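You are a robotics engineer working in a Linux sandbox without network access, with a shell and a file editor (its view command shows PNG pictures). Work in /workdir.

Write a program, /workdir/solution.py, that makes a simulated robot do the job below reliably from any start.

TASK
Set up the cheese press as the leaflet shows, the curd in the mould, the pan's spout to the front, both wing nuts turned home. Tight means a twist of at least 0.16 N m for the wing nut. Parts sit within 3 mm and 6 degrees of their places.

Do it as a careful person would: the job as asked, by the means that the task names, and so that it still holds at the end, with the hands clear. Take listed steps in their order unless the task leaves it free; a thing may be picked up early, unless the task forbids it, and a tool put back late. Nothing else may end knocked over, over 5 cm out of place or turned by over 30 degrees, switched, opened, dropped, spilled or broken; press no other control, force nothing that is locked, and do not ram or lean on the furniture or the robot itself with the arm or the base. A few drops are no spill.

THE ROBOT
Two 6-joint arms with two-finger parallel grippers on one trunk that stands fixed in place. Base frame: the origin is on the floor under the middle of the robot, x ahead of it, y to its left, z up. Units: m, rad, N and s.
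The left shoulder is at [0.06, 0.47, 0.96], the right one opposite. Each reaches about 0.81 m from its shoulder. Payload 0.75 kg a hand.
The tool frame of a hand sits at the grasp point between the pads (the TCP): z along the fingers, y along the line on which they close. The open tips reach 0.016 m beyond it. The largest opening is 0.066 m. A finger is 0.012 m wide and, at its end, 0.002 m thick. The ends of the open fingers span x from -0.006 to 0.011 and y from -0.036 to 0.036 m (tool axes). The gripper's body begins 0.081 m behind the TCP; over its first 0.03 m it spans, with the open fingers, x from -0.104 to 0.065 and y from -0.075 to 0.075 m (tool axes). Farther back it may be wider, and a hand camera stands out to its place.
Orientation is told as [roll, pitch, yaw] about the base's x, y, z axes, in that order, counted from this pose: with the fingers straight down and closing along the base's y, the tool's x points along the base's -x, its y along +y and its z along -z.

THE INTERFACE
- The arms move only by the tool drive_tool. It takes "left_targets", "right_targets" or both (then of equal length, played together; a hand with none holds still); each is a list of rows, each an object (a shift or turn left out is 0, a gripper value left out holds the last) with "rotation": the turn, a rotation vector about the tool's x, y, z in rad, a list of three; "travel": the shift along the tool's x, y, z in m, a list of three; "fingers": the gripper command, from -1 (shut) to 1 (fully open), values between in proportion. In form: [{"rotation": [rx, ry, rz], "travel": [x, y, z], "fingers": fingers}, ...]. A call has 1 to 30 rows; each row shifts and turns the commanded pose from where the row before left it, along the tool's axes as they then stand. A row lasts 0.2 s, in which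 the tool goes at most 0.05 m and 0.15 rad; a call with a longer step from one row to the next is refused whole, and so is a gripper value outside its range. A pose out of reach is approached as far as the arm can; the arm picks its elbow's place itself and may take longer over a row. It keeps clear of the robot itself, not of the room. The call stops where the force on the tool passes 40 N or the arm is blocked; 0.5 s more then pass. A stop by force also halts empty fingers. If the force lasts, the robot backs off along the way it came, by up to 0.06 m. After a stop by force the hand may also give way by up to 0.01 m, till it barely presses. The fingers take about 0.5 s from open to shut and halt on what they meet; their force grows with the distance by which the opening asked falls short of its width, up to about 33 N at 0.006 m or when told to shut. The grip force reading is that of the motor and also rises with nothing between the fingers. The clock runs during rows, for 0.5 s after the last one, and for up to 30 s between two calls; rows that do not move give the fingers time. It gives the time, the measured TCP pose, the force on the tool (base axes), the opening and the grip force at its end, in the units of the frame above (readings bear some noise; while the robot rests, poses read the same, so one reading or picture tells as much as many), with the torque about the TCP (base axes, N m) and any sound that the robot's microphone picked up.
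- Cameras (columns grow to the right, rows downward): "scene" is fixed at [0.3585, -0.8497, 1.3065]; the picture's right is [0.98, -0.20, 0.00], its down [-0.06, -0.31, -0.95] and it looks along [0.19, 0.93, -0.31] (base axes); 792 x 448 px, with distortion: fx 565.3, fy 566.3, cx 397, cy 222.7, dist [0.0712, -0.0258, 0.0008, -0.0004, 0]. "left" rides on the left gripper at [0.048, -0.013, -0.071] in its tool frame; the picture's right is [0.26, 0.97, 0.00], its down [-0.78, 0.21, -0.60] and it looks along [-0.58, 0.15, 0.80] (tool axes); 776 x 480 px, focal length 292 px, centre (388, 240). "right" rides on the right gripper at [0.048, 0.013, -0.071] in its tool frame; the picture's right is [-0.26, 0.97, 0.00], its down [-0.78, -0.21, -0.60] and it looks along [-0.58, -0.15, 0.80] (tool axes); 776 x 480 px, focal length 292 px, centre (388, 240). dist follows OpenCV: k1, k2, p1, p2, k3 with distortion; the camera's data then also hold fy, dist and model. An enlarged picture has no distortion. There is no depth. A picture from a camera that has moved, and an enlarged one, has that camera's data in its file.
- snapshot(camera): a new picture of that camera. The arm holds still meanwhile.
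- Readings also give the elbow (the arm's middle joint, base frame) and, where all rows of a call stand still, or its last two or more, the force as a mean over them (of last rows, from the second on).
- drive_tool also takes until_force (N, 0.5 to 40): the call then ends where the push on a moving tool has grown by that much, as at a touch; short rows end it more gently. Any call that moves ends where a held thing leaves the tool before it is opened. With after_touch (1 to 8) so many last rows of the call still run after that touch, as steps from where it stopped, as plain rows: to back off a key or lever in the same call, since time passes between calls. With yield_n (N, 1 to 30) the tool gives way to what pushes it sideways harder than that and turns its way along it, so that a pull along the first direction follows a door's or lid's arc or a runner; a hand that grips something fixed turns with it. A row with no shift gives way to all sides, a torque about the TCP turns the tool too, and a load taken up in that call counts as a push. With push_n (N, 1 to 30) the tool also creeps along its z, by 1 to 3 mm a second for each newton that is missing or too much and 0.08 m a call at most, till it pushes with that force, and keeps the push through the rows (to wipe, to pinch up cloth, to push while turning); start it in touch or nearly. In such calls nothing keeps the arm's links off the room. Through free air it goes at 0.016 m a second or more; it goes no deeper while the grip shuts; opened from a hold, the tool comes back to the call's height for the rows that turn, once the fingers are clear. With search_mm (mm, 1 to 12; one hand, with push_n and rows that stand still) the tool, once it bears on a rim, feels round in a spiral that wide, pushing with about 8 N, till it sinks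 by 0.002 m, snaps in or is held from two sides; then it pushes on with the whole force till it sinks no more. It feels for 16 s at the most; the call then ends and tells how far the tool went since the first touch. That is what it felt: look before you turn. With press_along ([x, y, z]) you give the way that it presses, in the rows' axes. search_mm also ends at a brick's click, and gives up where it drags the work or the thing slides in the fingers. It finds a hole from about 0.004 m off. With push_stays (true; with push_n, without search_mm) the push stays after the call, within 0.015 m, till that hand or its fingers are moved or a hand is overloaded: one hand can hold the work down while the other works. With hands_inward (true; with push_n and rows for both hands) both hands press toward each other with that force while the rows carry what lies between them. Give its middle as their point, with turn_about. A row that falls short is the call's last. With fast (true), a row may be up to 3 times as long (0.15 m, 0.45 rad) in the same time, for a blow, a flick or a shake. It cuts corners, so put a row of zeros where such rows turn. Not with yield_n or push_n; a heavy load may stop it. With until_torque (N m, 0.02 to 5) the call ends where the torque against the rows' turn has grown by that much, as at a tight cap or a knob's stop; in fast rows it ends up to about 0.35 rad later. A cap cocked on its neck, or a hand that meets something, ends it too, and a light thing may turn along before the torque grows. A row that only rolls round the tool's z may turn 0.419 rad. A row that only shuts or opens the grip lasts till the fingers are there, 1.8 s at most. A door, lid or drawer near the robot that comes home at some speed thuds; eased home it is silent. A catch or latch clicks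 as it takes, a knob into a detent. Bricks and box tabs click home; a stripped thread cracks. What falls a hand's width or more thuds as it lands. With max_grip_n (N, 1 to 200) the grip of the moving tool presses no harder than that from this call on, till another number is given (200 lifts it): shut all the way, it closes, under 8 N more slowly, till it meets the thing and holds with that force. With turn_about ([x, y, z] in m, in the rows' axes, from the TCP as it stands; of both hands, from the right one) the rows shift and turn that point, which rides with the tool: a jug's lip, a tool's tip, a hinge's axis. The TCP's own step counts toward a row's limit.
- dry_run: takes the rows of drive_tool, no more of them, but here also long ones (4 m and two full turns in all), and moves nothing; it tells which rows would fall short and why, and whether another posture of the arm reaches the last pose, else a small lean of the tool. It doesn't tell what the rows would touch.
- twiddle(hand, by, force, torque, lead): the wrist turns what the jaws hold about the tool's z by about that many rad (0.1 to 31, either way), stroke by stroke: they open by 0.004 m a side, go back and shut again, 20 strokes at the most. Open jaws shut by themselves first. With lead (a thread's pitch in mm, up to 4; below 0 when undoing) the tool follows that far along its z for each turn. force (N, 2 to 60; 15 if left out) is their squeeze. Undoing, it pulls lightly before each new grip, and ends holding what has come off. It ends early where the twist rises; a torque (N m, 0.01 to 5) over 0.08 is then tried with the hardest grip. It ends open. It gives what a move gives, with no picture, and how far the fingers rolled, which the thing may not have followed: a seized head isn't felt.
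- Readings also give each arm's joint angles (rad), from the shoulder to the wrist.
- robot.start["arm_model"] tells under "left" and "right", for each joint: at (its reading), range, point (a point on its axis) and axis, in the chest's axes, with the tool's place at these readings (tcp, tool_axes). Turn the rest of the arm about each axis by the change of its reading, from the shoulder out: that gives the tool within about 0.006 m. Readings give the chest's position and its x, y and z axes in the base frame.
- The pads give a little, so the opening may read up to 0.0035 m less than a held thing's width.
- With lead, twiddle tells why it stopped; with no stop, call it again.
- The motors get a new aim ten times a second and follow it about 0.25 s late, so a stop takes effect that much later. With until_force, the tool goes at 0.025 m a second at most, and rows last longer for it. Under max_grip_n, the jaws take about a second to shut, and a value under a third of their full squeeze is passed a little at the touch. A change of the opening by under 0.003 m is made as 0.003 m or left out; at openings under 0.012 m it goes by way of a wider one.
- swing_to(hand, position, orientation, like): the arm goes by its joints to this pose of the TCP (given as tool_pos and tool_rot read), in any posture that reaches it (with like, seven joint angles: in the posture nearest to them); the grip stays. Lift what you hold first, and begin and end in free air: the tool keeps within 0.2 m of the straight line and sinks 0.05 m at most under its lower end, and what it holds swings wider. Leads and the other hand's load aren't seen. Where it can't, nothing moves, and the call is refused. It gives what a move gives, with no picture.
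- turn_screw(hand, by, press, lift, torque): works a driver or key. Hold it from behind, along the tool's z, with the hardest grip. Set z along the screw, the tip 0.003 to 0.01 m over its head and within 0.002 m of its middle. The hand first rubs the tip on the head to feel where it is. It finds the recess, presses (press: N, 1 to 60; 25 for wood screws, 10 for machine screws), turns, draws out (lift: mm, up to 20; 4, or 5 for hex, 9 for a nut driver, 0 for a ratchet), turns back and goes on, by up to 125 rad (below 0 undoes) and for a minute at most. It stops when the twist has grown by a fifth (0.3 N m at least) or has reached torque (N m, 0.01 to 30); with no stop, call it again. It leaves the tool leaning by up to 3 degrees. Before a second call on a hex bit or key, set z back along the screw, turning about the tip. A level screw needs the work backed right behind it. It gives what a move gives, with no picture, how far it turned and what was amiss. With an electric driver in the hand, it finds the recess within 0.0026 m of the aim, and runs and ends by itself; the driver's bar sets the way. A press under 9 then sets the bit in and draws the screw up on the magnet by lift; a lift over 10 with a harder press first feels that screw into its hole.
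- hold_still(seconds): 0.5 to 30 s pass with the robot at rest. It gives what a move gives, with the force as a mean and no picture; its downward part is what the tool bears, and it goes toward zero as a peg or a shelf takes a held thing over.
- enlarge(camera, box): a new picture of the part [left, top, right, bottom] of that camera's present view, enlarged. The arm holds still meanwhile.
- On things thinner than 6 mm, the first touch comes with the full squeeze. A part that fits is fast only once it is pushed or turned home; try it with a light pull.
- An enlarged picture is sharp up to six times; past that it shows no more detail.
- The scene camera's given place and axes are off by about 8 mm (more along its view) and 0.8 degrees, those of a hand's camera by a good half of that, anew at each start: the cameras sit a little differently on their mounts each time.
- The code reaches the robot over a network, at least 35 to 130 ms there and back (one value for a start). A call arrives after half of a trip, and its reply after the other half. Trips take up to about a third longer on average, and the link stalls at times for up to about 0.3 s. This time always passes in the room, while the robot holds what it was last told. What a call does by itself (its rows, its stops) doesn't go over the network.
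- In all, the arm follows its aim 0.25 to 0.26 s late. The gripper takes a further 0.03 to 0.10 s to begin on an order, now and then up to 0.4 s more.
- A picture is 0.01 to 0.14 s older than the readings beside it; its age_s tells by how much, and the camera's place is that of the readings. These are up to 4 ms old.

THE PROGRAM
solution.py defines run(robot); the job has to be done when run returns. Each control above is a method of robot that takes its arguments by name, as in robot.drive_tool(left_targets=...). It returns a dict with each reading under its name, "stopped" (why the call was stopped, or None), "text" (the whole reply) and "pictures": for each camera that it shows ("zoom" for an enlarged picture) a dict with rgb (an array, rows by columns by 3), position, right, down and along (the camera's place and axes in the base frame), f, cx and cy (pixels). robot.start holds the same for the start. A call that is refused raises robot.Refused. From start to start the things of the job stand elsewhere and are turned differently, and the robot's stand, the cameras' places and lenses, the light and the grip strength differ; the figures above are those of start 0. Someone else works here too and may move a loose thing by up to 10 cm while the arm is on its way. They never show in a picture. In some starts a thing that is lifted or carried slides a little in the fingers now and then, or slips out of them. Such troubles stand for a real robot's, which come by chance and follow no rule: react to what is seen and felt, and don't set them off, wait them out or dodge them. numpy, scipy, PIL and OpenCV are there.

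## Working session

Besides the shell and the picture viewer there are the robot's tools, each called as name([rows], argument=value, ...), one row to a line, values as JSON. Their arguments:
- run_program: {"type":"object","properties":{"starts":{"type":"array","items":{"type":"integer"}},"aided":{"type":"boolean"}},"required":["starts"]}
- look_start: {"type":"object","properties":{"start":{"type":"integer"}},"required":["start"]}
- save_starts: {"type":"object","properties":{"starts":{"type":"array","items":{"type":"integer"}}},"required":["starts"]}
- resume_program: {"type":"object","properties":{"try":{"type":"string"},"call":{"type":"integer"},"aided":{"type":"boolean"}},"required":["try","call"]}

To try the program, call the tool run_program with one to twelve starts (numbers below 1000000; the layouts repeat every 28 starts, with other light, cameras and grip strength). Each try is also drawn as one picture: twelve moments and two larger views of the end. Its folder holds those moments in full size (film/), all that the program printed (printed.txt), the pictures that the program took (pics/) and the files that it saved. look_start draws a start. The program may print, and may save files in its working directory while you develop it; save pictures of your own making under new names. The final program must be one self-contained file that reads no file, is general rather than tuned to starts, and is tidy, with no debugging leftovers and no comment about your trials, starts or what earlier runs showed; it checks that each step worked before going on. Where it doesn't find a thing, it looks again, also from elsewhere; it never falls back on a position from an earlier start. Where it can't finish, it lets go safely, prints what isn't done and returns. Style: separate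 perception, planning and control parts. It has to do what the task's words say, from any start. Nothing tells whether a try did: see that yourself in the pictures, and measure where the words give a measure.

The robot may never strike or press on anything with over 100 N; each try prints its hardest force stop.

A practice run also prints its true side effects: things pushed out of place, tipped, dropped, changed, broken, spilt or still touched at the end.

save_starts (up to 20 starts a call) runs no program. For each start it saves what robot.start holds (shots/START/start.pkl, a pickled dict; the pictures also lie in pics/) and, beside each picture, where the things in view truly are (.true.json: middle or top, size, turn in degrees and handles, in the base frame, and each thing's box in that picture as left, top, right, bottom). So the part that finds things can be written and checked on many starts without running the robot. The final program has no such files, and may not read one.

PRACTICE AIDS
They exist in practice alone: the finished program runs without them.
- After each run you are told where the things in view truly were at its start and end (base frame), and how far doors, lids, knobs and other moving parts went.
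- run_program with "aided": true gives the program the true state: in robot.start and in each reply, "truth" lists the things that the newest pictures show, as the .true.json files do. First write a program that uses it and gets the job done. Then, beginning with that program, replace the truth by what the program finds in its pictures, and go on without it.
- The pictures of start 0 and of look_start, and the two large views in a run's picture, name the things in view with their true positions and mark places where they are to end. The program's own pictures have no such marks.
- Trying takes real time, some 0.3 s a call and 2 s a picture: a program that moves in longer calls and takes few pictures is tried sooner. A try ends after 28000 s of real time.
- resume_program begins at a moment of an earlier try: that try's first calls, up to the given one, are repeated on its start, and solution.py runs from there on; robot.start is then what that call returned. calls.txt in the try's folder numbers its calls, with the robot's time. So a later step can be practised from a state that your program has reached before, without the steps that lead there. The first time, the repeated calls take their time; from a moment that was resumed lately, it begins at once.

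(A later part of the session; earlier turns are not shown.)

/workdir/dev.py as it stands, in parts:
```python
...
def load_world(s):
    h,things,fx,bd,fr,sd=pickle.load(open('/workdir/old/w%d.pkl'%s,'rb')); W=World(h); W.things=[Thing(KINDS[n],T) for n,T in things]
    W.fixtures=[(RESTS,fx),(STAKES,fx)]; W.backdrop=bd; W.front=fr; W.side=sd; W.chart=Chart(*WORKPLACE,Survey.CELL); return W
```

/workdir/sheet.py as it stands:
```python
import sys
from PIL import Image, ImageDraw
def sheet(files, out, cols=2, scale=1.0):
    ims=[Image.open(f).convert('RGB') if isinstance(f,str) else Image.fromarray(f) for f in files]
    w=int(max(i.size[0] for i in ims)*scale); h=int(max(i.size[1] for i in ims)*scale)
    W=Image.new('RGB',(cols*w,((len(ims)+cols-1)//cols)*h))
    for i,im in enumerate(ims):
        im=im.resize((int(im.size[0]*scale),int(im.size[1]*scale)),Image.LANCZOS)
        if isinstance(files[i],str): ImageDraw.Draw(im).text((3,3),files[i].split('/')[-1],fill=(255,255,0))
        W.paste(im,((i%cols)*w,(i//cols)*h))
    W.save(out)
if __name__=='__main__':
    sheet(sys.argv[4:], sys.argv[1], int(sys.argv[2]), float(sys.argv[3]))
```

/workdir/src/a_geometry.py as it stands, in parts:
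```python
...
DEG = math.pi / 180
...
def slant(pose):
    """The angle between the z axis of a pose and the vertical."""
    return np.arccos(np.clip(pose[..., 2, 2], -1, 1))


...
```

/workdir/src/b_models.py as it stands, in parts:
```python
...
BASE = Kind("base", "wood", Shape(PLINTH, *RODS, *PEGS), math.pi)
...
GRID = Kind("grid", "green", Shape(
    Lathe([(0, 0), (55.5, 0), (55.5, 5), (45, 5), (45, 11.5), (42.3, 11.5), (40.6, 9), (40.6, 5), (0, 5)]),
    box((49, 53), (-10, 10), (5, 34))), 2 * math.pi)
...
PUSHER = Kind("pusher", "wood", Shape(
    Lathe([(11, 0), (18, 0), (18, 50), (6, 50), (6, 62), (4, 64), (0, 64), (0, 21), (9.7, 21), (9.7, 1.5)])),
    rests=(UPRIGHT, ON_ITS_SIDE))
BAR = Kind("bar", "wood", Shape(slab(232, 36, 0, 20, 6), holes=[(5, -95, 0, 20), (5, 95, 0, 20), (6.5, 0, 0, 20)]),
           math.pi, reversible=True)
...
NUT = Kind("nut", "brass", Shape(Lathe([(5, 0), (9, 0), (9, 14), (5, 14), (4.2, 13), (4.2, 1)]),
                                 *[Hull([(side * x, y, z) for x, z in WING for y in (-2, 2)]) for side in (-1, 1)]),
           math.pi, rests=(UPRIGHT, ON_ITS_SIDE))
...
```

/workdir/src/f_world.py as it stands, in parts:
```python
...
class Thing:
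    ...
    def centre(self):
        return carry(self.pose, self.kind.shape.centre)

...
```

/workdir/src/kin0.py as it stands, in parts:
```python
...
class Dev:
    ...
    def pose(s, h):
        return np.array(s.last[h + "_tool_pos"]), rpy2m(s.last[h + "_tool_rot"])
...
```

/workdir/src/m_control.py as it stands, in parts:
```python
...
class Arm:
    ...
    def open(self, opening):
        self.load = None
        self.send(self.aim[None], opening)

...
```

```bash
cd /workdir && cat src/n_skills.py src/z_job.py
```

```text
# ---- Skills -----------------------------------------------------------------------------

class Lost(Trouble):
    """A thing is not where it was thought to be."""

    def __init__(self, thing):
        super().__init__(f"the {thing.kind.name} was lost from sight")
        self.thing = thing


class Worker:
    """Both arms and what they know."""

    PARK = np.array([-0.2, -0.8, 1.85, 0, 1.8, 0])
    LOOKOUTS = np.array([[0.29, 0.34, 0.75, 0.74, 1.63, 1.43], [0.7, -0.11, 1.35, 0.41, 1.23, 2.07],
                         [-0.31, 0.15, 1.0, 0.23, 1.41, 2.77], [-0.34, -0.53, 1.69, 0.67, 1.55, 1.22],
                         [0.75, -0.15, 1.2, 0, 1.95, 0], [1.14, -0.03, 1.29, -0.7, 1.4, -2.69],
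                         [0.77, 0.13, 1.08, -0.45, 1.31, -2.56], [0.22, 0.3, 0.82, -0.93, 1.91, -2.85]])

    def __init__(self, robot):
        self.arms = [Arm(robot, "right"), Arm(robot, "left")]
        self.world, self.lost = None, []

    # Getting about

    def room(self, arm=None):
        """What is in the way of an arm: all but its own load, and a hand that offers it something."""
        hands = [(hand_shape(other.opening), other.tool) for other in self.arms if other is not arm and other.load]
        return Room(self.world, self.arms, [arm.load.thing] if arm and arm.load else [], hands)

    def go(self, arm, goal):
        if np.isnan(goal).any():
            raise Trouble(f"the {arm.side} arm does not reach there")
        if abs(arm.q - goal).max() > 0.03:
            arm.go(plan_path(self.room(arm), arm, goal))

    def travel(self, arm, goal, opening=None):
        """Clears the other arm away and goes to a posture, with the fingers as narrow as may be."""
        for other in self.arms:
            if other is not arm and not other.load:
                self.go(other, self.PARK * other.mirror)
        if opening and opening < arm.opening - 3 * MM:
            arm.open(opening)
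        self.go(arm, goal)
        if opening and opening > arm.opening + 3 * MM:
            arm.open(opening)

    def look_at(self, points, direction, distance):
        arm, posture = plan_view(self.room(), self.arms, points, unit(direction), distance)
        self.travel(arm, posture, FULL_OPENING)
        return arm.close_up(points)

    # Finding things

    def look_round(self):
        """Pictures of the whole workplace from high above it."""
        shots = []
        for arm in self.arms:
            for posture in self.LOOKOUTS * arm.mirror:
                if self.world:
                    self.travel(arm, posture, FULL_OPENING)
                else:
                    arm.go([posture])
                shots.append(arm.snapshot())
            arm.go([self.PARK * arm.mirror])
        return shots

    def look_over(self, point):
        """Pictures of the surroundings of a point from three sides."""
        ring = [*point[:2], self.world.height + 0.04] + 0.1 * turn(Z, circle(8))[:, :3, 0]
        return [self.look_at(ring, np.array(direction), 0.24) for direction in ([-0.6, 0, 1], [0, -0.5, 1], [0, 0.5, 1])]

    def find(self, kind, survey, near=None):
        """Adds one more thing of a kind to the world; a doubtful find gets a close look."""
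        for thing, support in search(self.world, survey, kind, near):
            if support < SURE and self.world.backdrop is not None:
                shots = [self.look_at(thing.corners, np.array([-0.4, side, 1]), 0.14) for side in (-0.4, 0.4)]
                thing.pose, support = fit_pose(shots, *thing.body, doubt(5, 2, 5, 10), narrowing(8), others=self.world.bodies())
            if support > SEEN + 0.05:
                thing.pose = levelled(thing.pose) if kind in (BASE, BOARD) else thing.pose
                self.world.things.append(thing)
                return thing
        return None

    def get_to_know(self):
        """Calibrates the arms and finds all things."""
        for arm in self.arms:
            arm.swing(np.r_[arm.q[0], arm.q[1] - 0.3, arm.q[2:4], 1.9, arm.q[5]])
        shots = self.look_round()
        for arm in self.arms:
            calibrate_camera(arm, [shot for shot in shots if shot.arm is arm])
        for shot in shots:
            shot.calibrate()
        height, _ = calibrate_joints(self.arms, shots)
        self.world, survey = World(height), Survey(shots, height)
        for kind in (BOARD, BOARD, BASE):
            if not self.find(kind, survey):
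                raise Trouble(f"no {kind.name} to be seen")
        self.world.chart_fixtures(survey)
        self.world.chart_counter(survey)
        for kind in (GRID, FOLLOWER, PAN, CURD, BAR, MOULD, NUT, NUT, PUSHER, WASHER, WASHER, SPRING, SPRING):
            if not self.find(kind, survey) and not self.find(kind, Survey(self.look_round(), height)):
                raise Trouble(f"no {kind.name} to be seen")
        self.world.chart_counter(survey)

    def find_again(self, thing):
        """Looks for a thing near its last place, then everywhere."""
        world = self.world
        for near in (thing.centre, None):
            survey = Survey(self.look_round() if near is None else self.look_over(near), world.height)
            known, world.things = world.things, [other for other in world.things if other is not thing]
            try:
                found = self.find(thing.kind, survey, near)
            finally:
                world.things = known
            if found and thing.kind is BASE:
                world.move_press(found.pose @ turn(Z, math.pi * (found.pose[:3, 0] @ thing.pose[:3, 0] < 0)))
            elif found:
                thing.pose = found.pose
            if found:
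                return
        raise Trouble(f"the {thing.kind.name} is nowhere to be seen")

    def find_front(self):
        """Turns the base's frame so that its lettered side is toward -y."""
        base, scores = self.world.base, {}
        for side in sorted((-1, 1), key=lambda side: side * base.pose[0, 1]):
            face = carry(base.pose, [(x, side * 0.081, 0.014) for x in np.linspace(-0.1, 0.1, 9)])
            shot = self.look_at(np.r_[face, face + 0.03 * Z], side * base.pose[:3, 1] + 0.8 * Z, 0.2)
            if not measure_press(self.world, [shot], doubt(4, 1, 0, 2), 8):
                raise Lost(base)
            scores[side] = lettering(shot, base, side)
            if not 2.5 < scores[side] < 8:
                break
        side = max(scores, key=scores.get)
        if (side > 0) == (scores[side] > 2.5):
            base.pose = base.pose @ turn(Z, math.pi)

    # Taking and putting down

    def take(self, thing, visit):
        """Grips and lifts a thing, unless it lies so differently that the plan has to be made anew."""
        arm, grip, planned = visit.arm, visit.grip, thing.corners
        self.travel(arm, arm.posture(thing.pose @ grip.tool @ shift(-APPROACH * Z)), grip.opening)
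        if not measure_thing(self.world, [arm.close_up(thing.corners, 1.6)], thing, doubt(4, 1.5, 4, 8), 10):
            raise Lost(thing)
        if norm(thing.corners - planned, axis=1).max() > 0.012:
            return
        arm.glide(thing.pose @ grip.tool @ shift(-0.018 * Z))
        if not measure_thing(self.world, [arm.close_up(thing.corners)], thing, doubt(1, 0.7, 2, 3), 3):
            raise Lost(thing)
        arm.settle(thing.pose @ grip.tool, 1.2 * MM)
        arm.shut(CURD_GRIP if thing.kind is CURD else 200)
        if not arm.grips(grip.width):
            arm.open(grip.opening)
            arm.glide(arm.tool @ shift(-APPROACH * Z))
            raise Lost(thing)
        for giver in self.arms:
            if giver.load:
                self.let_go(giver, giver.load.width + FINGER_PLAY)
                self.go(giver, self.PARK * giver.mirror)
        held = invert(arm.tool) @ thing.pose
        arm.load = Load(thing, shift(-carry(held, place_of(grip.tool))[1] * Y) @ held, grip.width)
        arm.glide(shift(visit.spot.rise * Z) @ arm.tool)
        self.check_load(arm)

    def check_load(self, arm, also=()):
        """Measures how the held thing sits in the fingers, in a picture that also shows some other points.

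        The squeezed curd is out of shape, so it is only felt.
        """
        load, shape = arm.load, arm.load.thing.kind.shape
        shot = arm.close_up(np.array([*carry(arm.tool @ load.pose, shape.corners), *also]))
        seen = arm.grips(load.width) and (load.thing.kind is CURD or measure_load(shot, load))
        load.thing.pose = arm.tool @ load.pose
        if not seen:
            raise Lost(load.thing)
        shot.blockers.append(load.thing.body)
        return shot

    def let_go(self, arm, opening):
        arm.open(opening)
        arm.glide(arm.tool @ shift(-APPROACH * Z))

    def put_down(self, visit):
        arm, load = visit.arm, visit.arm.load
        thing, pose = load.thing, visit.spot.pose @ visit.grip.tool @ load.pose
        self.travel(arm, arm.posture(shift(visit.spot.rise * Z) @ pose @ invert(load.pose)))
        if thing not in self.lost:
            self.check_load(arm)
        arm.settle(shift(6 * MM * Z) @ pose @ invert(load.pose), 1.5 * MM)
        arm.glide(shift(-0.5 * MM * Z) @ pose @ invert(load.pose), 0.03)
        thing.pose = pose
        self.let_go(arm, visit.grip.opening)
        if not measure_thing(self.world, [arm.close_up(thing.corners, 1.6)], thing, doubt(3, 1, 4, 6), 8):
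            raise Lost(thing)

    def hand_over(self, giving, taking):
        giver = giving.arm
        self.travel(giver, giver.posture(giving.spot.pose @ giving.grip.tool))
        self.check_load(giver)
        self.take(giver.load.thing, taking)

    def bring(self, thing, goals, rise=0.03):
        """Takes a thing, by way of other places if need be; returns the visit that puts it at a goal."""
        for _ in range(12):
            visits = plan_transfer(self.world, self.arms, thing, goals, rise)
            if not visits[0].arm.load:
                self.take(thing, visits[0])
            elif visits[0].spot.final:
                return visits[0]
            elif visits[0].spot.giver:
                self.hand_over(*visits[:2])
            else:
                self.put_down(visits[0])
                rise = 0.03
        raise Trouble(f"the {thing.kind.name} could not be taken")

    def set_aside(self, thing, keep_out=()):
        spots = stagings(self.world, thing, keep_out)
        self.put_down(self.bring(thing, [Spot(spot.pose, cost=spot.cost, final=True) for spot in spots[:300]]))

    # Moving the base

    def drag(self, pull):
        arm, world = pull.arm, self.world
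        self.travel(arm, arm.posture(world.base.pose @ pull.grip @ shift(-APPROACH * Z)), ROD_OPENING)
        if not measure_press(world, [arm.snapshot()], doubt(4, 1, 0, 2), 8):
            raise Lost(world.base)
        arm.settle(world.base.pose @ pull.grip, 1.5 * MM)
        arm.shut()
        start = arm.tool
        arm.glide(shift(pull.travel + DRAG_LAG * unit(pull.travel)) @ start, 0.04)
        arm.relax()
        world.move_press(dragged(world.base.pose, pull.rod, (place_of(arm.tool) - place_of(start))[None] * [1, 1, 0])[0, -1])
        self.let_go(arm, ROD_OPENING)
        if not measure_press(world, [arm.snapshot()], doubt(4, 1, 0, 5), 14):
            raise Lost(world.base)

    def place_base(self):
        """Clears the way and slides the base to where the arms can work on it."""
        world = self.world
        for _ in range(3):
            goal = plan_workplace(world, self.arms)
            if misplacement(world.base.pose, goal) < 0.012:
                return
            way = swept_by_base(world.base.pose, goal)
            for thing in world.things:
                if thing.kind not in (BASE, BOARD) and min(Placed(*body).distance(thing.corners).min() for body in way) < 0:
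                    self.set_aside(thing, way)
            for _ in range(12):
                if misplacement(world.base.pose, goal) < 0.012:
                    return
                pull = plan_pull(world, self.arms, goal)
                if not pull:
                    break
                self.drag(pull)

    # Seating a part

    def sight_seat(self, step, shots):
        """Measures the press from all pictures, then the guide's place across the last view."""
        world, marks = self.world, step.landmarks(self.world)
        if not measure_press(world, shots, doubt(2, 1.5, 0, 1), 8 if len(shots) < 3 else 3):
            raise Lost(world.base)
        if step.guide is not BASE:
            guide = next(part for part in world.press if part.kind is step.guide)
            measure_thing(world, shots[-2:], guide, doubt(0.7, 0.5, 0, 0), 2)
        elif step.x:
            along = marks[0] - shots[-1].eye
            measure_press(world, shots[-1:], np.array([0, 1, 1, 0, 0, 0]) * MM, 2,
                          shift(marks[0]) @ turn(Z, math.atan2(along[1], along[0])))

    def insert(self, step, visit):
        """Lines the held part up with its guide, lowers it and lets it go."""
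        arm, world = visit.arm, self.world
        load, shape = arm.load, step.kind.shape
        spot = invert(step.place(world)) @ visit.spot.pose @ visit.grip.tool @ load.pose
        release = place_of(invert(step.place(world)) @ visit.spot.pose)[2]
        entry = (step.entry - step.height) * MM

        def wanted(height):
            return step.place(world) @ shift((height - release) * Z) @ spot

        def tool_at(height):
            return wanted(height) @ invert(load.pose)

        def off_by(height):
            return load.thing.corners - carry(wanted(height), shape.corners)

        shots = []
        for posture in plan_sightings(self.room(arm), arm, tool_at(entry + 0.016), step.landmarks(world)):
            self.travel(arm, posture)
            shots.append(self.check_load(arm, step.landmarks(world)))
            self.sight_seat(step, shots)
        if norm(carry(visit.grip.tool @ load.pose, shape.centre) - shape.centre) > 5 * MM:
            raise Trouble(f"the {step.kind.name} has slid in the fingers")
        self.travel(arm, arm.posture(tool_at(entry + 0.016)))
        for attempt in range(7):
            aside = 1.5 * MM * turn(Z, attempt * 2.4)[:3, 0] * (attempt > 1)
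            for _ in range(3):
                arm.settle(shift(aside) @ tool_at(entry + 4 * MM))
                self.sight_seat(step, [*shots, self.check_load(arm, step.landmarks(world))])
                if norm((off_by(entry) - aside)[:, :2], axis=1).mean() < 0.9 * MM:
                    break
            depth = max(entry - 8 * MM, release)
            arm.glide(shift(aside) @ tool_at(depth), 0.02)
            self.check_load(arm)
            if off_by(depth)[:, 2].max() < 3 * MM:
                break
            arm.glide(shift(0.012 * Z) @ arm.tool)
        else:
            raise Trouble(f"the {step.kind.name} does not go in")
        arm.glide(tool_at(release - (0.5 * MM if release < MM else 0)), 0.04)
        load.thing.pose = wanted(0)
        self.let_go(arm, visit.grip.opening)
        self.check_seat(step, load.thing, arm.close_up(load.thing.corners, 1.5))

    def check_seat(self, step, thing, shot):
        seat = thing.pose
        if not measure_thing(self.world, [shot], thing, doubt(1.5, 2, 2, 3), 5):
            raise Lost(thing)
        off = difference(seat, thing.pose)
        if abs(off[:3]).max() > 3 * MM or norm(off[3:5]) > 5 * DEG:
            raise Trouble(f"the {step.kind.name} does not sit right")
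        thing.pose = seat @ nudge(off * [1, 1, 0, 0, 0, 1])
        self.world.seated[step] = thing

    def fit(self, step):
        world, seat = self.world, step.place(self.world)
        thing = min((thing for thing in world.all(step.kind) if thing not in world.press),
                    key=lambda thing: norm(thing.centre - place_of(seat)) - any(
                        arm.load and arm.load.thing is thing for arm in self.arms))
        above = place_of(seat)[2] + (step.entry + 16 - step.height) * MM - thing.corners[:, 2].min()
        on_guide = norm((thing.centre - carry(seat, step.kind.shape.centre))[:2]) < 0.02
        self.insert(step, self.bring(thing, step.goals(seat), max(0.03, above * on_guide)))

    # Turning a nut

    def stroke(self, arm, nut, lean, last):
        """Grips a nut by its hub or by its wing tips and turns it clockwise until the hand has the last bearing."""
        world = self.world

        def grip():
            sweep = (heading(nut.pose) - last - 10 * DEG) % (90 * DEG) + 10 * DEG
            by_hub = abs(wrap(last + sweep - heading(nut.pose), math.pi)) < 45 * DEG
            return place_of(nut.pose) + (HUB_HEIGHT if by_hub else WING_HEIGHT) * Z, last + sweep, 18 * MM if by_hub else 46 * MM

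        def arc(point, start, end):
            return arm.posture(stroke_tools(point, np.linspace(start, end, 12)[1:], np.full(11, lean)))

        point, first, width = grip()
        arm.follow([arc(point, first + wrap(heading(arm.tool, 1) - math.pi / 2 - first), first)], 0.2, rest=1)
        before = nut.pose
        if not measure_thing(world, [arm.close_up(nut.corners, 1.5)], nut, doubt(1.5, 0.7, 0, 8), 4):
            raise Lost(world.base)
        pose = nut.pose
        world.move_press(shift((place_of(pose) - place_of(before)) * [1, 1, 0]) @ world.base.pose)
        nut.pose = pose
        point, first = point + place_of(pose) - place_of(before), first + wrap(heading(pose) - heading(before))
        arm.settle(stroke_tools(point, first, lean), 1.2 * MM)
        arm.shut()
        if not arm.grips(width):
            arm.open(STROKE_OPENING)
            raise Trouble("the nut was not gripped")
        arm.follow([arc(point, first, last)], 0.1, rest=2)
        nut.pose = nut.pose @ turn(Z, last - first) @ shift(PITCH * (last - first) / (2 * math.pi) * Z)
        arm.open(STROKE_OPENING)

    def reach_nut(self, nut):
        arm, lean, last = plan_strokes(Room(self.world, self.arms, [nut]), self.arms, nut.pose)
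        tool = stroke_tools(place_of(nut.pose) + WING_HEIGHT * Z, last + 45 * DEG, lean)
        self.travel(arm, arm.posture(tool @ shift(-APPROACH * Z)), STROKE_OPENING)
        if not measure_press(self.world, [arm.snapshot()], doubt(3, 1, 0, 2), 8):
            raise Lost(self.world.base)
        arm.glide(stroke_tools(place_of(nut.pose) + WING_HEIGHT * Z, last + 45 * DEG, lean))
        return arm, lean, last

    # Mishaps

    def recover(self):
        """Gets the hands free and finds what was lost."""
        for arm in self.arms:
            if arm.load and not arm.grips(arm.load.width):
                self.lost += [arm.load.thing] * (arm.load.thing not in self.lost)
                arm.open(arm.load.width + FINGER_PLAY)
            elif arm.load and self.lost:
                self.set_aside(arm.load.thing)
        while self.lost:
            self.find_again(self.lost[-1])
            self.lost.pop()

    def persist(self, task, *arguments):
        """Does a task; after a mishap it sorts things out and tries again."""
        for tries_left in reversed(range(8)):
            try:
                self.recover()
                return task(*arguments)
            except Trouble as trouble:
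                if isinstance(trouble, Lost) and trouble.thing not in self.lost:
                    self.lost.append(trouble.thing)
                if not tries_left:
                    raise


# ======================================================================================
# THE JOB
# ======================================================================================

def set_up_press(worker):
    worker.get_to_know()
    worker.find_front()
    worker.place_base(plan_workplace(worker.world, worker.arms)[0])
    for step in STEPS:
        worker.fit(step)
```

```bash
cd /workdir && cat exp/harness.txt exp/f1.py mk.py ed.py t27.py t31.py dev.py
```

```text
# ---- dev harness ----
import base64 as _b64, zlib as _zl, sys as _sys, os as _os
KINDS = {k.name: k for k in (BASE, PAN, GRID, MOULD, CURD, FOLLOWER, PUSHER, BAR, SPRING, WASHER, NUT, BOARD)}
TRUE_NAME = {'base': 'press base', 'pan': 'drip pan', 'grid': 'draining grid', 'mould': 'cheese mould', 'curd': 'wrapped curd', 'follower': 'follower disc', 'pusher': 'pusher block', 'bar': 'pressure bar', 'spring': 'press spring', 'washer': 'spring washer', 'nut': 'wing nut'}
class D: robot = None; first = 0; n = 0; depth = 0; t0 = _tm.time(); worker = None; draw = True
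def L(*a):
    with open('log.txt', 'a') as f: print('#%d t%.0f r%.0f' % (D.first + len(D.robot.log), D.robot.last.get('time_s', 0), _tm.time() - D.t0), ' ' * D.depth, *a, file=f)
def pack(w):
    W = w.world
    return dict(cal=[(a.offsets, a.mount) for a in w.arms], h=W.height, things=[(t.kind.name, t.pose) for t in W.things], fx=W.fixtures[0][1], front=W.front, side=W.side,
                bd=np.packbits(W.backdrop < 0), seated=[(STEPS.index(s), W.things.index(t)) for s, t in W.seated.items()])
def unpack(w, d):
    for a, (o, m) in zip(w.arms, d['cal']): a.offsets, a.mount = o, m
    W = w.world = World(d['h']); W.things = [Thing(KINDS[n], T) for n, T in d['things']]; W.fixtures = [(RESTS, d['fx']), (STAKES, d['fx'])]; W.front, W.side = d['front'], d['side']
    W.chart = Chart(*WORKPLACE, Survey.CELL); sh = W.chart.spots.shape[:2]; f = np.unpackbits(d['bd'])[:sh[0] * sh[1]].reshape(sh)
    W.backdrop = (distance_transform_edt(1 - f) - distance_transform_edt(f)) * W.chart.cell
    W.seated = {STEPS[i]: W.things[j] for i, j in d['seated']}
def checkpoint(tag):
    w = D.worker
    if w.world is None or w.world.backdrop is None or any(a.load for a in w.arms): return
    n = D.first + max([0] + [e['n'] for e in D.robot.log if e['name'] in ('drive_tool', 'swing_to')])
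    _pk.dump(pack(w), open('state_%d.pkl' % n, 'wb')); L('checkpoint', n, tag)
def _name(shape): return next((k.name for k in KINDS.values() if k.shape is shape), 'press' if isinstance(shape, Shape) else 'fingers')
_fit0, _seek0 = fit_pose, seek_pose
def fit_pose(*a, **k): return _logged(_fit0, *a, **k)
def seek_pose(*a, **k): return _logged(_seek0, *a, **k)
def _logged(_fit, views, shape, pose, spread, reaches, pivot=None, others=()):
    new, support = _fit(views, shape, pose, spread, reaches, pivot, others)
    caller = _sys._getframe(2).f_code.co_name
    if caller == 'seek_pose': return new, support
    if caller not in ('measure_afresh', 'calibrate_camera'):
        D.n += 1; c = place_of(pivot) if pivot is not None and caller != 'measure_load' else carry(pose, shape.centre)
        L('fit%d' % D.n, caller[8:], _name(shape), 'v%d sup %.2f' % (len(views), support), 'd', (carry(new @ invert(pose), c) - c) * 1e3, (pose[:3, :3] @ difference(pose, new)[3:] / DEG).round(1))
        if D.draw:
            v = views[-1]; im = v.rgb[..., ::-1].copy()
            for u in v.project(visible_edges(v, shape, new, others, None)[0])[0]: cv2.circle(im, (int(u[0] * 16), int(u[1] * 16)), 16, (255, 0, 255), -1, cv2.LINE_AA, 4)
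            cv2.putText(im, '%d %s %s %.2f' % (D.n, caller[8:], _name(shape), support), (5, 30), 0, 1, (0, 255, 255), 2)
            cv2.imwrite('fit%03d.jpg' % D.n, im, [cv2.IMWRITE_JPEG_QUALITY, 70])
    return new, support
def _say(x):
    if isinstance(x, Thing): return '%s%s t%d' % (x.kind.name, (x.centre * 1e3).round(), slant(x.pose) / DEG)
    if isinstance(x, Step): return 'step%d:%s' % (STEPS.index(x), x.kind.name)
    if isinstance(x, Arm): return x.side
    if isinstance(x, Pull): return '<%s rod %d %s>' % (x.arm.side, x.rod * 1e3, (x.travel[:2] * 1e3).round())
    if isinstance(x, Kind): return x.name
    if isinstance(x, Visit):
        T = x.spot.pose @ x.grip.tool
        return '<%s lean %d az %d at %s c%.1f%s>' % (x.arm.side, math.copysign(180 - slant(T) / DEG, -T[2, 0]), heading(T, 1) / DEG - 90, (place_of(x.spot.pose) * 1e3).round(), x.cost, ' FINAL' if x.spot.final else ' AIR' if x.spot.giver else '')
    if isinstance(x, (list, tuple)) and len(x) < 7: return '[' + ' '.join(map(_say, x)) + ']'
    if isinstance(x, np.ndarray): return '%s y%.0f' % ((place_of(x) * 1e3).round(), heading(x) / DEG) if x.shape == (4, 4) else str(x) if x.size < 7 else ''
    return '%.3g' % x if isinstance(x, (float, int)) else ''
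def _traced(f, mark=False):
    def g(*a, **k):
        if mark: checkpoint(f.__name__ + ' ' + ' '.join(map(_say, a)))
        planning = f.__name__.startswith('plan') or f.__name__ == 'lettering'
        if not planning: L(f.__name__, *map(_say, a))
        D.depth += 1; t = _tm.time()
        try: r = f(*a, **k)
        except Trouble as e: L('!!', f.__name__, type(e).__name__, e); raise
        finally: D.depth -= 1
        if planning: L(f.__name__, '->', _say(r), '%.0fs' % (_tm.time() - t))
        return r
    return g
for _n in TRACE_METHODS:
    if hasattr(Worker, _n): setattr(Worker, _n, _traced(getattr(Worker, _n), _n in MARKS))
for _n in 'plan_transfer plan_workplace plan_pull plan_strokes lettering'.split(): globals()[_n] = _traced(globals()[_n])
_settle = Arm.settle
def _s(a, tool, *r):
    n = len(D.robot.log); _settle(a, tool, *r); L('settle', len(D.robot.log) - n, (place_of(a.tool) - place_of(tool)) * 1e3)
Arm.settle = _s
_shut = Arm.shut
def _h(a, *r): _shut(a, *r); L('shut -> %.1f' % (a.opening * 1e3), 'F', a.force)
Arm.shut = _h
_winit = Worker.__init__
def _wi(w, robot): _winit(w, robot); D.worker = w
Worker.__init__ = _wi
def truth(kind): return [t for t in getattr(D.robot, 'truth_now', []) if t['name'] == TRUE_NAME[kind.name]]
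_final_run = globals().get('run')
def run(robot):
    D.robot = robot = Tap(robot)
    try:
        states = _pk.loads(_zl.decompress(_b64.b64decode(STATES)))
        if 'resume' in states:
            D.first = states['call']; w = Worker(robot); unpack(w, states['resume'])
            for a in w.arms: a.swing(a.q)
            main(w)
        elif states:
            s = min(states, key=lambda k: norm(np.array(k) - robot.start['pictures']['scene']['position']))
            w = Worker(robot); unpack(w, states[s])
            for a in w.arms:
                a.swing(np.r_[a.q[0], a.q[1] - 0.3, a.q[2:4], 1.9, a.q[5]]); a.go([w.PARK * a.mirror])
            main(w)
        else: _final_run(robot)
    except Exception:
        print(''.join(_tb.format_exc().splitlines(True)[-8:])); L(_tb.format_exc())
    L('end'); robot.save()
def main(w):
    if not w.world.seated:
        w.persist(w.find_front)
        w.persist(w.place_base)
    for step in STEPS:
        if step not in w.world.seated: w.persist(w.fit, step)
    checkpoint('end')
"""mk.py final | full | exp/x.py s1 s2 ... | exp/x.py RUN:call"""
import sys, glob, pickle, zlib, base64, os, numpy as np, json, py_compile
src=''.join(open(f).read() for f in sorted(glob.glob('/workdir/src/[a-z]_*.py')))
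a=sys.argv[1:]
if a[0]!='final':
    states={}
    if len(a)>1 and ':' in a[1]:
        r,c=a[1].split(':'); states=dict(resume=pickle.load(open(f'/workdir/runs/{r}/state_{c}.pkl','rb')),call=int(c))
    else:
        for s in map(int,a[1:]):
            run=('010' if s<6 else '013' if s<17 else '019')+'_start%d'%s
            h,things,fx,bd,fr,sd=pickle.load(open('/workdir/old/w%d.pkl'%s,'rb')); c=pickle.load(open(f'/workdir/runs/{run}/cal.pkl','rb'))[1]
            key=tuple(pickle.load(open(f'/workdir/shots/{s}/start.pkl','rb'))['pictures']['scene']['position'])
            states[key]=dict(cal=[c['right'],c['left']],h=h,things=things,fx=fx,front=fr,side=sd,bd=np.packbits(bd<0),seated=[])
    src+=open('/workdir/src/tap.txt').read()+"STATES = %r\n"%base64.b64encode(zlib.compress(pickle.dumps(states)))
    src+="TRACE_METHODS = 'get_to_know find_again find_front take put_down drag place_base insert fit set_aside turn_nut tighten look_round hand_over press_down inspect'.split(); MARKS = ('fit', 'place_base', 'turn_nut', 'find_front', 'inspect')\n"
    src+=open('/workdir/exp/harness.txt').read()
    if a[0]!='full': src+=open(a[0]).read()
open('/workdir/solution.py','w').write(src); py_compile.compile('/workdir/solution.py',doraise=True); print(src.count('\n'),'lines')
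def sub(f,a,b):
    f='/workdir/'+f; s=open(f).read(); assert s.count(a)==1,(f,s.count(a),a[:80]); open(f,'w').write(s.replace(a,b))
def between(f,a,b,new):
    """replace from a up to (not including) b; b None = end of file"""
    f='/workdir/'+f; s=open(f).read(); assert s.count(a)==1,(f,s.count(a),a); i=s.index(a); j=len(s) if b is None else s.index(b,i+1); open(f,'w').write(s[:i]+new+s[j:])
import os; os.environ['OMP_NUM_THREADS']='1'; os.environ['OPENBLAS_NUM_THREADS']='1'
exec(open('dev.py').read()); cv2.setNumThreads(1)
PARK=np.array([-0.2,-0.8,1.85,0,1.8,0])
def desc(v):
    T=v.spot.pose@v.grip.tool
    return '%s l%d%s c%.1f'%(v.arm.side[0],math.copysign(180-slant(T)/DEG,-T[2,0]),'' if v.spot.final or v is V[0] else '@(%d,%d)'%tuple(place_of(v.spot.pose)[:2]*100),v.cost)+(' AIR' if v.spot.giver else '')+(' d%d'%(v.spot.cost*15) if v.spot.final and v.spot.cost else '')
for s in map(int,sys.argv[1:]):
    W=load_world(s); rb=FakeRobot(s); arms=[Arm(rb,k) for k in ('right','left')]; t0=time.time()
    for a in arms: a.reading=PARK*a.mirror
    base=W.all(BASE)[0]
    tb=[t for t in all_truth(s) if t['name']=='press base'][0]; base.pose=shift(place_of(base.pose))@turn(Z,heading(base.pose)+(0 if abs(wrap(heading(base.pose)-tb['yaw']*DEG))<1.5 else math.pi))
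    goal,c=plan_workplace(W,arms),0
    print('==',s,'base',place_of(base.pose)[:2],int(heading(base.pose)/DEG),'->',place_of(goal)[:2],int(heading(goal)/DEG),'cost %.1f'%c,'front %.2f'%W.front,'%.0fs'%(time.time()-t0),flush=True)
    sweep=swept_by_base(base.pose,goal)
    try:
      if misplacement(base.pose,goal)>.01:
        for t in W.things:
            if t.kind not in (BASE,BOARD) and min(Placed(*b).distance(t.corners).min() for b in sweep)<0:
                t0=time.time(); G=stagings(W,t,sweep)
                for g in G: g.final=True
                V=plan_transfer(W,arms,t,G); t.pose=V[-1].spot.pose; print('  clear',t.kind.name,[desc(v) for v in V],'%.0fs'%(time.time()-t0))
        t0=time.time(); o=[]
        for i in range(10):
            if misplacement(base.pose,goal)<.01: break
            r=plan_pull(W,arms,goal)
            if not r: break
            base.pose=dragged(base.pose,r.rod,r.travel[None])[0,-1]; o.append('%s%d'%(r.arm.side[0],norm(r.travel)*1e3))
        print('  drags',o,'left %.0f'%(misplacement(base.pose,goal)*1e3),'%.0fs'%(time.time()-t0))
    except Trouble as e: print('  TROUBLE',e)
    done=[]
    for step in STEPS:
        t0=time.time(); t=[t for t in W.all(step.kind) if t not in done][0]; seat=base.pose@step.seat
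        try:
            V=plan_transfer(W,arms,t,step.goals(seat)); t1=time.time(); n=[]
            for i,v in enumerate(V):
                a=v.arm; T=v.spot.pose@v.grip.tool
                for o in arms:
                    if o is not a and abs(o.q-PARK*o.mirror).max()>.03: plan_path(Room(W,arms),o,PARK*o.mirror); o.reading=PARK*o.mirror
                if i%2==0:
                    a.opening=v.grip.opening; P=plan_path(Room(W,arms),a,a.posture(T@shift(-APPROACH*Z)))
                    a.reading=a.posture(shift(v.spot.rise*Z)@T)
                else:
                    a.opening=v.grip.width; a.load=Load(t,invert(v.grip.tool),v.grip.width); goal=shift(v.spot.rise*Z)@T
                    try:
                        if v.spot.final:
                            for q in plan_sightings(Room(W,arms,[t]),a,goal,step.landmarks(W)): plan_path(Room(W,arms,[t]),a,q); a.reading=q
                        P=plan_path(Room(W,arms,[t]),a,a.posture(goal))
                    finally: a.load=None
                    a.opening=v.grip.opening; a.reading=a.posture(T@shift(-APPROACH*Z)); t.pose=v.spot.pose
                n.append(len(P))
            print('  ',step.kind.name,[desc(v) for v in V],n,'%.0f+%.0fs'%(t1-t0,time.time()-t1),flush=True)
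        except Trouble as e: print('   TROUBLE',step.kind.name,e,'%.0fs'%(time.time()-t0),flush=True)
        t.pose=seat; done.append(t); W.seated[step]=t
    for t in done[-2:]:
        try:
            a,l,b=plan_strokes(Room(W,arms,[t]),arms,t.pose); print('   strokes',a.side,l/DEG,b/DEG,'%.1f'%stroke_strains(a,t.pose,Room(W,arms,[t])).min())
        except Trouble as e: print('   TROUBLE',e)
exec(open('dev.py').read())
for s in range(28):
    W=load_world(s); rb=FakeRobot(s); arms=[Arm(rb,k) for k in ('right','left')]; o=[]
    for t in W.things:
        if t.kind in (BASE,BOARD): continue
        room=Room(W,arms,[t]); c=[]
        for phi in ((0,12,-12,18,-18) if t.kind is BAR else (0,)):
            C=shift(t.kind.shape.centre); sp=Spot(shift((abs(phi)>12)*2*MM*Z)@t.pose@C@turn(X,phi*DEG)@invert(C)); best=np.inf
            for a in arms:
                for g in grips_for(t.kind):
                    v=best_visit(room,a,sp,t.kind,g)
                    if v: best=min(best,v.cost+g.cost)
                    if best<.8: break
                if best<.8: break
            c.append(best)
            if best<.8: break
        if c[0]>1.2: o.append('%s%s t%d %s'%(t.kind.name,t.centre[:2],slant(t.pose)/DEG,np.round(c,1)))
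    print(s,'front %.2f'%W.front,o,flush=True)
import json, glob, pickle, os, sys, time
from PIL import Image
for _f in sorted(glob.glob('/workdir/src/[a-z]_*.py')): exec(compile(open(_f).read(), _f, 'exec'))
np.set_printoptions(precision=2,suppress=True,linewidth=200)
from sheet import sheet
def picture(f):
    c=json.load(open(f.replace('.png','.json')))
    c={k:(np.array(v) if isinstance(v,list) else v) for k,v in c.items()}
    c['rgb']=np.array(Image.open(f).convert('RGB')); return c
def rawpose(c):
    T=shift(c['position']); u,s,vt=np.linalg.svd(np.stack([c['right'],c['down'],c['along']],1)); T[:3,:3]=u@vt; return T
def draw(view,bodies,scale=1,crop=None,step=None,col=(255,0,255),others=()):
    im=cv2.resize(view.rgb,None,fx=scale,fy=scale,interpolation=cv2.INTER_CUBIC)
    for i,(s,T) in enumerate(bodies):
        P,_=visible_edges(view,s,T,[b for j,b in enumerate(bodies) if j!=i]+list(others),step or s.radius/30)
        for u in (view.project(P)[0]+.5)*scale-.5: cv2.circle(im,(int(u[0]*16),int(u[1]*16)),12,col,-1,cv2.LINE_AA,4)
    if crop is not None:
        x0,y0,x1,y1=(np.array(crop)*scale).astype(int); im=im[max(0,y0):y1,max(0,x0):x1]
    return im
def measure(make,par,views,poses,spread,reaches=(2,1,.6,.4,.4,.4),fixed=(),sig=3.0,tool_fit=True):
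    """fit shape parameters (mm) and one pose per view"""
    par=dict(par); names=[k for k in par if k not in fixed]; poses=[p.copy() for p in poses]; p0=dict(par); tot=np.zeros((len(views),6))
    for reach in reaches:
        rows=[];nv=len(views)
        for i,v in enumerate(views):
            s=(make(i,**par)); T=poses[i]; eye=carry(invert(T),v.eye); step=s.radius/50
            P,D=s.edges(eye,step); Pw=carry(T,P); m=v.shows(Pw,[(s,T)]); piv=shift(carry(T,s.centre))
            tr=trace_edges(v,Pw[m],D[m]@T[:3,:3].T,piv,reach*MM)
            G=np.zeros((m.sum(),len(names)+6*nv)); G[:,len(names)+6*i:len(names)+6*i+6]=tr.gain
            for j,k in enumerate(names):
                for e in (1e-3,-1e-3,1e-4):
                    P2=make(i,**{**par,k:par[k]+e}).edges(eye,step)[0]
                    if P2.shape==P.shape and abs(P2-P).max()<1e-4: G[:,j]=(((P2-P)[m]@T[:3,:3].T)*tr.gain[:,:3]).sum(1)/e; break
                else: print('no jac',k)
            tr.gain=G; rows.append(vars(tr).values())
        tr=EdgeTrace(*joined(rows)); sp=np.r_[[sig]*len(names),np.tile(spread,nv)]; st=np.zeros(len(sp))
        cur=np.r_[[par[k]-p0[k] for k in names],tot.ravel()]
        for tol in (3,2.5,2,1.5,1.2):
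            o,t=matched_edges(tr,st,tol); W=tr.gain.T*t*.3
            H=W@tr.gain+np.diag(sp**-2.); st=np.linalg.solve(H,W@o-cur/sp**2)
        for j,k in enumerate(names): par[k]+=st[j]
        for i in range(nv):
            piv=shift(carry(poses[i],make(i,**par).centre)); d=st[len(names)+6*i:][:6]; tot[i]+=d; poses[i]=piv@nudge(d)@invert(piv)@poses[i]
    sd=np.sqrt(np.diag(np.linalg.inv(H)))
    print(' '.join(f'{k}={par[k]:.2f}({sd[j]:.2f})' for j,k in enumerate(names)),'support %.2f'%t.mean())
    return par,poses
class FakeRobot:
    def __init__(s,start): s.start=pickle.load(open(f'/workdir/shots/{start%28}/start.pkl','rb'))
def truth_of(start): return json.load(open(f'/workdir/shots/{start%28}/pics/000_scene.true.json'))['things']
def load_survey(run,n=16,cal=True):
    start=int(run.split('start')[-1]); rb=FakeRobot(start); arms={s:Arm(rb,s) for s in ('right','left')}
    fs=[f for f in sorted(glob.glob(f'/workdir/runs/{run}/pics/*.png')) if not f.split('/')[-1].startswith('000') and f[:-4].endswith(('left','right'))][:n]
    shots=[Shot(picture(f),arms[f[:-4].split('_')[-1]]) for f in fs]
    cf=f'/workdir/runs/{run}/cal.pkl'; h=None
    if cal:
        if not os.path.exists(cf):
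            for a in arms.values(): calibrate_camera(a,[s for s in shots if s.arm is a])
            for s in shots: s.calibrate()
            h=calibrate_joints(list(arms.values()),shots)[0]
            pickle.dump((h,{k:(a.offsets,a.mount) for k,a in arms.items()}),open(cf,'wb'))
        h,c=pickle.load(open(cf,'rb'))
        for k,a in arms.items(): a.offsets,a.mount=c[k]
        for s in shots: s.calibrate()
    return arms,shots,h
def true_pose(t,height=None):
    """pose with origin at the foot, for upright things"""
    return shift([*t['centre'][:2],t['foot_top_z'][0]])@turn(Z,t['yaw']*DEG)
def measure_shared(make,par,groups,spread,reaches=(2,1,.6,.4,.4,.4),fixed=(),sig=3.0,jit=(3e-4,3e-4,3e-4,1e-3,1e-3,1e-3)):
    """groups: [(views,pose)]; one pose for each group"""
    par=dict(par); names=[k for k in par if k not in fixed]; poses=[g[1].copy() for g in groups]; p0=dict(par); nv=len(groups); tot=np.zeros((nv,6))
    for reach in reaches:
        rows=[]; s=make(**par); step=s.radius/40
        for i,(views,_) in enumerate(groups):
          for v in views:
            T=poses[i]; eye=carry(invert(T),v.eye)
            P,D=s.edges(eye,step); Pw=carry(T,P); m=v.shows(Pw,[(s,T)]); piv=shift(carry(T,s.centre))
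            if m.sum()<10: continue
            tr=trace_edges(v,Pw[m],D[m]@T[:3,:3].T,piv,reach*MM)
            G=np.zeros((m.sum(),len(names)+6*nv)); G[:,len(names)+6*i:len(names)+6*i+6]=tr.gain
            for j,k in enumerate(names):
                for e in (1e-3,-1e-3,1e-4):
                    P2=make(**{**par,k:par[k]+e}).edges(eye,step)[0]
                    if P2.shape==P.shape and abs(P2-P).max()<1e-4: G[:,j]=(((P2-P)[m]@T[:3,:3].T)*tr.gain[:,:3]).sum(1)/e; break
            tr.gain=G; rows.append(vars(tr).values())
        tr=EdgeTrace(*joined(rows)); sp=np.r_[[sig]*len(names),np.tile(spread,nv)]; st=np.zeros(len(sp))
        cur=np.r_[[par[k]-p0[k] for k in names],tot.ravel()]
        for tol in (3,2.5,2,1.5,1.2):
            o,t=matched_edges(tr,st,tol); W=tr.gain.T*t*.3
            H=W@tr.gain+np.diag(sp**-2.); st=np.linalg.solve(H,W@o-cur/sp**2)
        for j,k in enumerate(names): par[k]+=st[j]
        for i in range(nv):
            piv=shift(carry(poses[i],s.centre)); d=st[len(names)+6*i:][:6]; tot[i]+=d; poses[i]=piv@nudge(d)@invert(piv)@poses[i]
    sd=np.sqrt(np.diag(np.linalg.inv(H)))
    print(' '.join(f'{k}={par[k]:.2f}({sd[j]:.2f})' for j,k in enumerate(names)),'support %.2f'%t.mean())
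    return par,poses
KIND={'press base':'base','drip pan':'pan','draining grid':'grid','cheese mould':'mould','wrapped curd':'curd','follower disc':'follower','pusher block':'pusher','pressure bar':'bar','press spring':'spring','spring washer':'washer','wing nut':'nut','press parts board':'board','dairy board':'board'}
def survey_run(s): return ('010' if s<6 else '013' if s<17 else '019')+'_start%d'%s
def all_truth(s):
    T={}
    for c in ('scene','left','right'):
        f=f'/workdir/shots/{s%28}/pics/000_{c}.true.json'
        if os.path.exists(f):
            for t in json.load(open(f))['things']:
                if t['name'] in KIND: T[(t['name'],tuple(t['centre']))]=t
    return list(T.values())
KINDS={k.name:k for k in (BASE,PAN,GRID,MOULD,CURD,FOLLOWER,PUSHER,BAR,SPRING,WASHER,NUT,BOARD)}
SHAPES={n:k.shape for n,k in KINDS.items()}

def load_world(s):
    h,things,fx,bd,fr,sd=pickle.load(open('/workdir/old/w%d.pkl'%s,'rb')); W=World(h); W.things=[Thing(KINDS[n],T) for n,T in things]
    W.fixtures=[(RESTS,fx),(STAKES,fx)]; W.backdrop=bd; W.front=fr; W.side=sd; W.chart=Chart(*WORKPLACE,Survey.CELL); return W
```

View /workdir/start0/pics/000_scene.png

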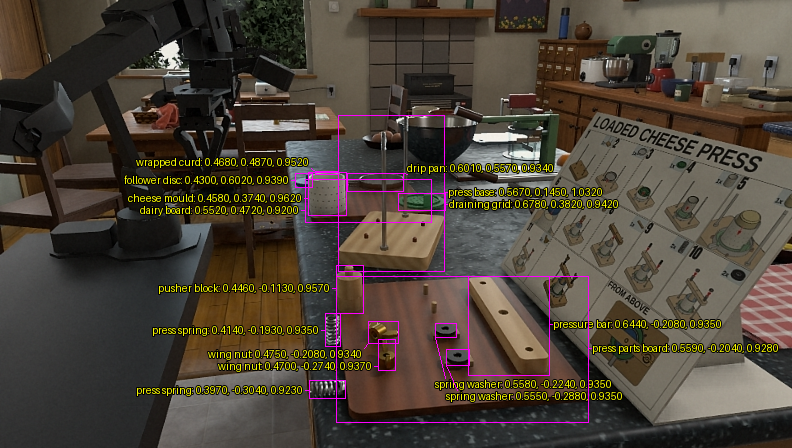

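```bash
cd /workdir && cat > t32.py <<'E'
exec(open('dev.py').read())
for s in range(28):
    W=load_world(s)
    print(s,'front %.2f'%W.front,' '.join('%s(%.2f,%.2f)%s'%(t.kind.name[:4],*t.centre[:2],'' if slant(t.pose)<.1 else 't%d/x%d'%(slant(t.pose)/DEG,math.asin(t.pose[2,0])/DEG)) for t in W.things if t.kind in (NUT,PUSHER,BAR,GRID,BASE)))
E
python3 t32.py; cat src/tap.txt
```

```text
0 front 0.37 base(0.56,0.15) grid(0.67,0.39) bar(0.64,-0.20) nut(0.48,-0.20)t88/x1 nut(0.47,-0.27) push(0.45,-0.11)
1 front 0.28 base(0.54,0.09) grid(0.51,0.28) bar(0.54,-0.28) nut(0.35,-0.36)t90/x0 nut(0.37,-0.27) push(0.30,-0.05)t89/x0
2 front 0.28 base(0.57,0.11) grid(0.51,0.35) bar(0.51,-0.26) nut(0.34,-0.25)t90/x0 nut(0.35,-0.31)t91/x0 push(0.39,-0.08)
3 front 0.28 base(0.51,-0.04) grid(0.53,0.18) bar(0.56,-0.42) nut(0.39,-0.37)t89/x0 nut(0.41,-0.22)t90/x1 push(0.35,-0.49)
4 front 0.27 base(0.58,-0.12) grid(0.58,0.15) bar(0.57,-0.43) nut(0.39,-0.51)t92/x4 nut(0.37,-0.43)t88/x1 push(0.40,-0.36)
5 front 0.32 base(0.53,0.13) grid(0.55,0.35) bar(0.46,-0.37)t10/x2 nut(0.42,-0.21)t90/x0 nut(0.42,-0.27) push(0.46,-0.12)
6 front 0.29 base(0.58,0.16) grid(0.54,0.34) bar(0.53,-0.12) nut(0.39,-0.01)t89/x1 nut(0.39,-0.22) push(0.43,0.09)t89/x0
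7 front 0.28 base(0.44,-0.01) grid(0.59,0.21) bar(0.55,-0.32) nut(0.40,-0.49)t90/x0 nut(0.38,-0.31) push(0.33,-0.30)
8 front 0.28 base(0.49,0.12) grid(0.59,0.33) bar(0.54,-0.17) nut(0.32,-0.30)t92/x2 nut(0.36,-0.16)t89/x2 push(0.42,-0.11)
9 front 0.27 base(0.44,0.14) grid(0.50,0.38) bar(0.55,-0.23) nut(0.33,-0.31)t89/x0 nut(0.35,-0.14) push(0.40,-0.07)
10 front 0.28 base(0.48,0.16) grid(0.58,0.39) bar(0.58,-0.14) nut(0.36,-0.16)t91/x0 nut(0.35,-0.37)t92/x-9 push(0.55,-0.29)
11 front 0.33 base(0.53,0.09) grid(0.67,0.33)t7/x7 bar(0.63,-0.25) nut(0.45,-0.23)t91/x0 nut(0.44,-0.35)t95/x1 push(0.41,-0.12)
12 front 0.28 base(0.52,-0.05) grid(0.53,0.19) bar(0.54,-0.46) nut(0.34,-0.32)t87/x0 nut(0.35,-0.45)t89/x1 push(0.43,-0.21)
13 front 0.33 base(0.53,0.12) grid(0.59,0.39) bar(0.60,-0.19) nut(0.43,-0.27)t92/x0 nut(0.45,-0.37)t94/x-12 push(0.38,-0.20)
14 front 0.38 base(0.56,-0.08) grid(0.68,0.11) bar(0.63,-0.41) nut(0.46,-0.56)t92/x0 nut(0.46,-0.40) push(0.70,-0.19)t89/x0
15 front 0.32 base(0.54,0.08) grid(0.62,0.31) bar(0.60,-0.40) nut(0.45,-0.19)t97/x0 nut(0.46,-0.35)t85/x1 push(0.50,-0.22)
16 front 0.28 base(0.43,0.14) grid(0.58,0.41) bar(0.55,-0.19) nut(0.37,-0.24)t91/x-1 nut(0.38,-0.18) push(0.40,-0.34)
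17 front 0.27 base(0.48,-0.04) grid(0.61,0.19)t9/x2 bar(0.52,-0.37) nut(0.40,-0.53) nut(0.38,-0.42)t91/x0 push(0.39,-0.19)
18 front 0.28 base(0.48,0.17) grid(0.55,0.45) bar(0.55,-0.18) nut(0.37,-0.31)t91/x-2 nut(0.38,-0.13)t92/x0 push(0.35,-0.02)
19 front 0.38 base(0.56,0.13) grid(0.66,0.39) bar(0.64,-0.25) nut(0.48,-0.28)t86/x0 nut(0.48,-0.21) push(0.52,-0.13)
20 front 0.28 base(0.48,0.07) grid(0.52,0.30) bar(0.53,-0.26) nut(0.36,-0.39)t90/x0 nut(0.36,-0.24)t88/x3 push(0.36,-0.17)
21 front 0.28 base(0.54,0.11) grid(0.60,0.31) bar(0.53,-0.24) nut(0.37,-0.31)t90/x0 nut(0.39,-0.21)t91/x0 push(0.40,-0.12)
22 front 0.28 base(0.44,0.14) grid(0.59,0.40)t8/x6 bar(0.55,-0.21) nut(0.38,-0.28)t91/x0 nut(0.38,-0.19) push(0.45,-0.07)
23 front 0.28 base(0.44,-0.07) grid(0.53,0.10)t7/x2 bar(0.31,-0.35)t22/x0 nut(0.38,-0.24)t91/x-2 nut(0.39,-0.41)t90/x0 push(0.42,-0.29)
24 front 0.28 base(0.53,0.05) grid(0.59,0.26) bar(0.54,-0.32) nut(0.34,-0.29)t89/x3 nut(0.37,-0.43)t93/x-2 push(0.35,-0.38)
25 front 0.28 base(0.45,0.02) grid(0.59,0.29) bar(0.54,-0.34) nut(0.37,-0.52)t89/x0 nut(0.38,-0.41)t90/x0 push(0.33,-0.15)t89/x0
26 front 0.33 base(0.44,-0.01) grid(0.64,0.16) bar(0.59,-0.26) nut(0.41,-0.42)t88/x2 nut(0.43,-0.31) push(0.53,-0.54)t89/x0
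27 front 0.28 base(0.51,0.05) grid(0.56,0.26) bar(0.54,-0.28) nut(0.38,-0.45)t88/x1 nut(0.37,-0.26) push(0.33,-0.13)


# ---- development only ----
import pickle as _pk, time as _tm, traceback as _tb
class Tap:
    def __init__(s, robot):
        s._r = robot; s.start = robot.start; s.Refused = robot.Refused; s.log = []; s.last = robot.start; s.truth = {}; s._see(robot.start)
    def _see(s, r):
        if r.get("truth"): s.truth_now = r["truth"]
    def __getattr__(s, name):
        f = getattr(s._r, name)
        def g(**kw):
            t = _tm.time(); r = f(**kw); s._see(r)
            e = {k: v for k, v in r.items() if k != "pictures"}
            e["pictures"] = {c: {k: v for k, v in p.items() if k != "rgb"} for c, p in r.get("pictures", {}).items()}
            e.update(n=len(s.log) + 1, name=name, kw=kw, real=_tm.time() - t, wall=t); s.log.append(e)
            if "time_s" in r: s.last = r
            return r
        return g
    def save(s): _pk.dump(s.log, open("log.pkl", "wb"))
np.set_printoptions(precision=2, suppress=True, linewidth=200)
```

```bash
cd /workdir && python3 mk.py exp/f1.py 3 5 6 9
```

```text
2387 lines
```

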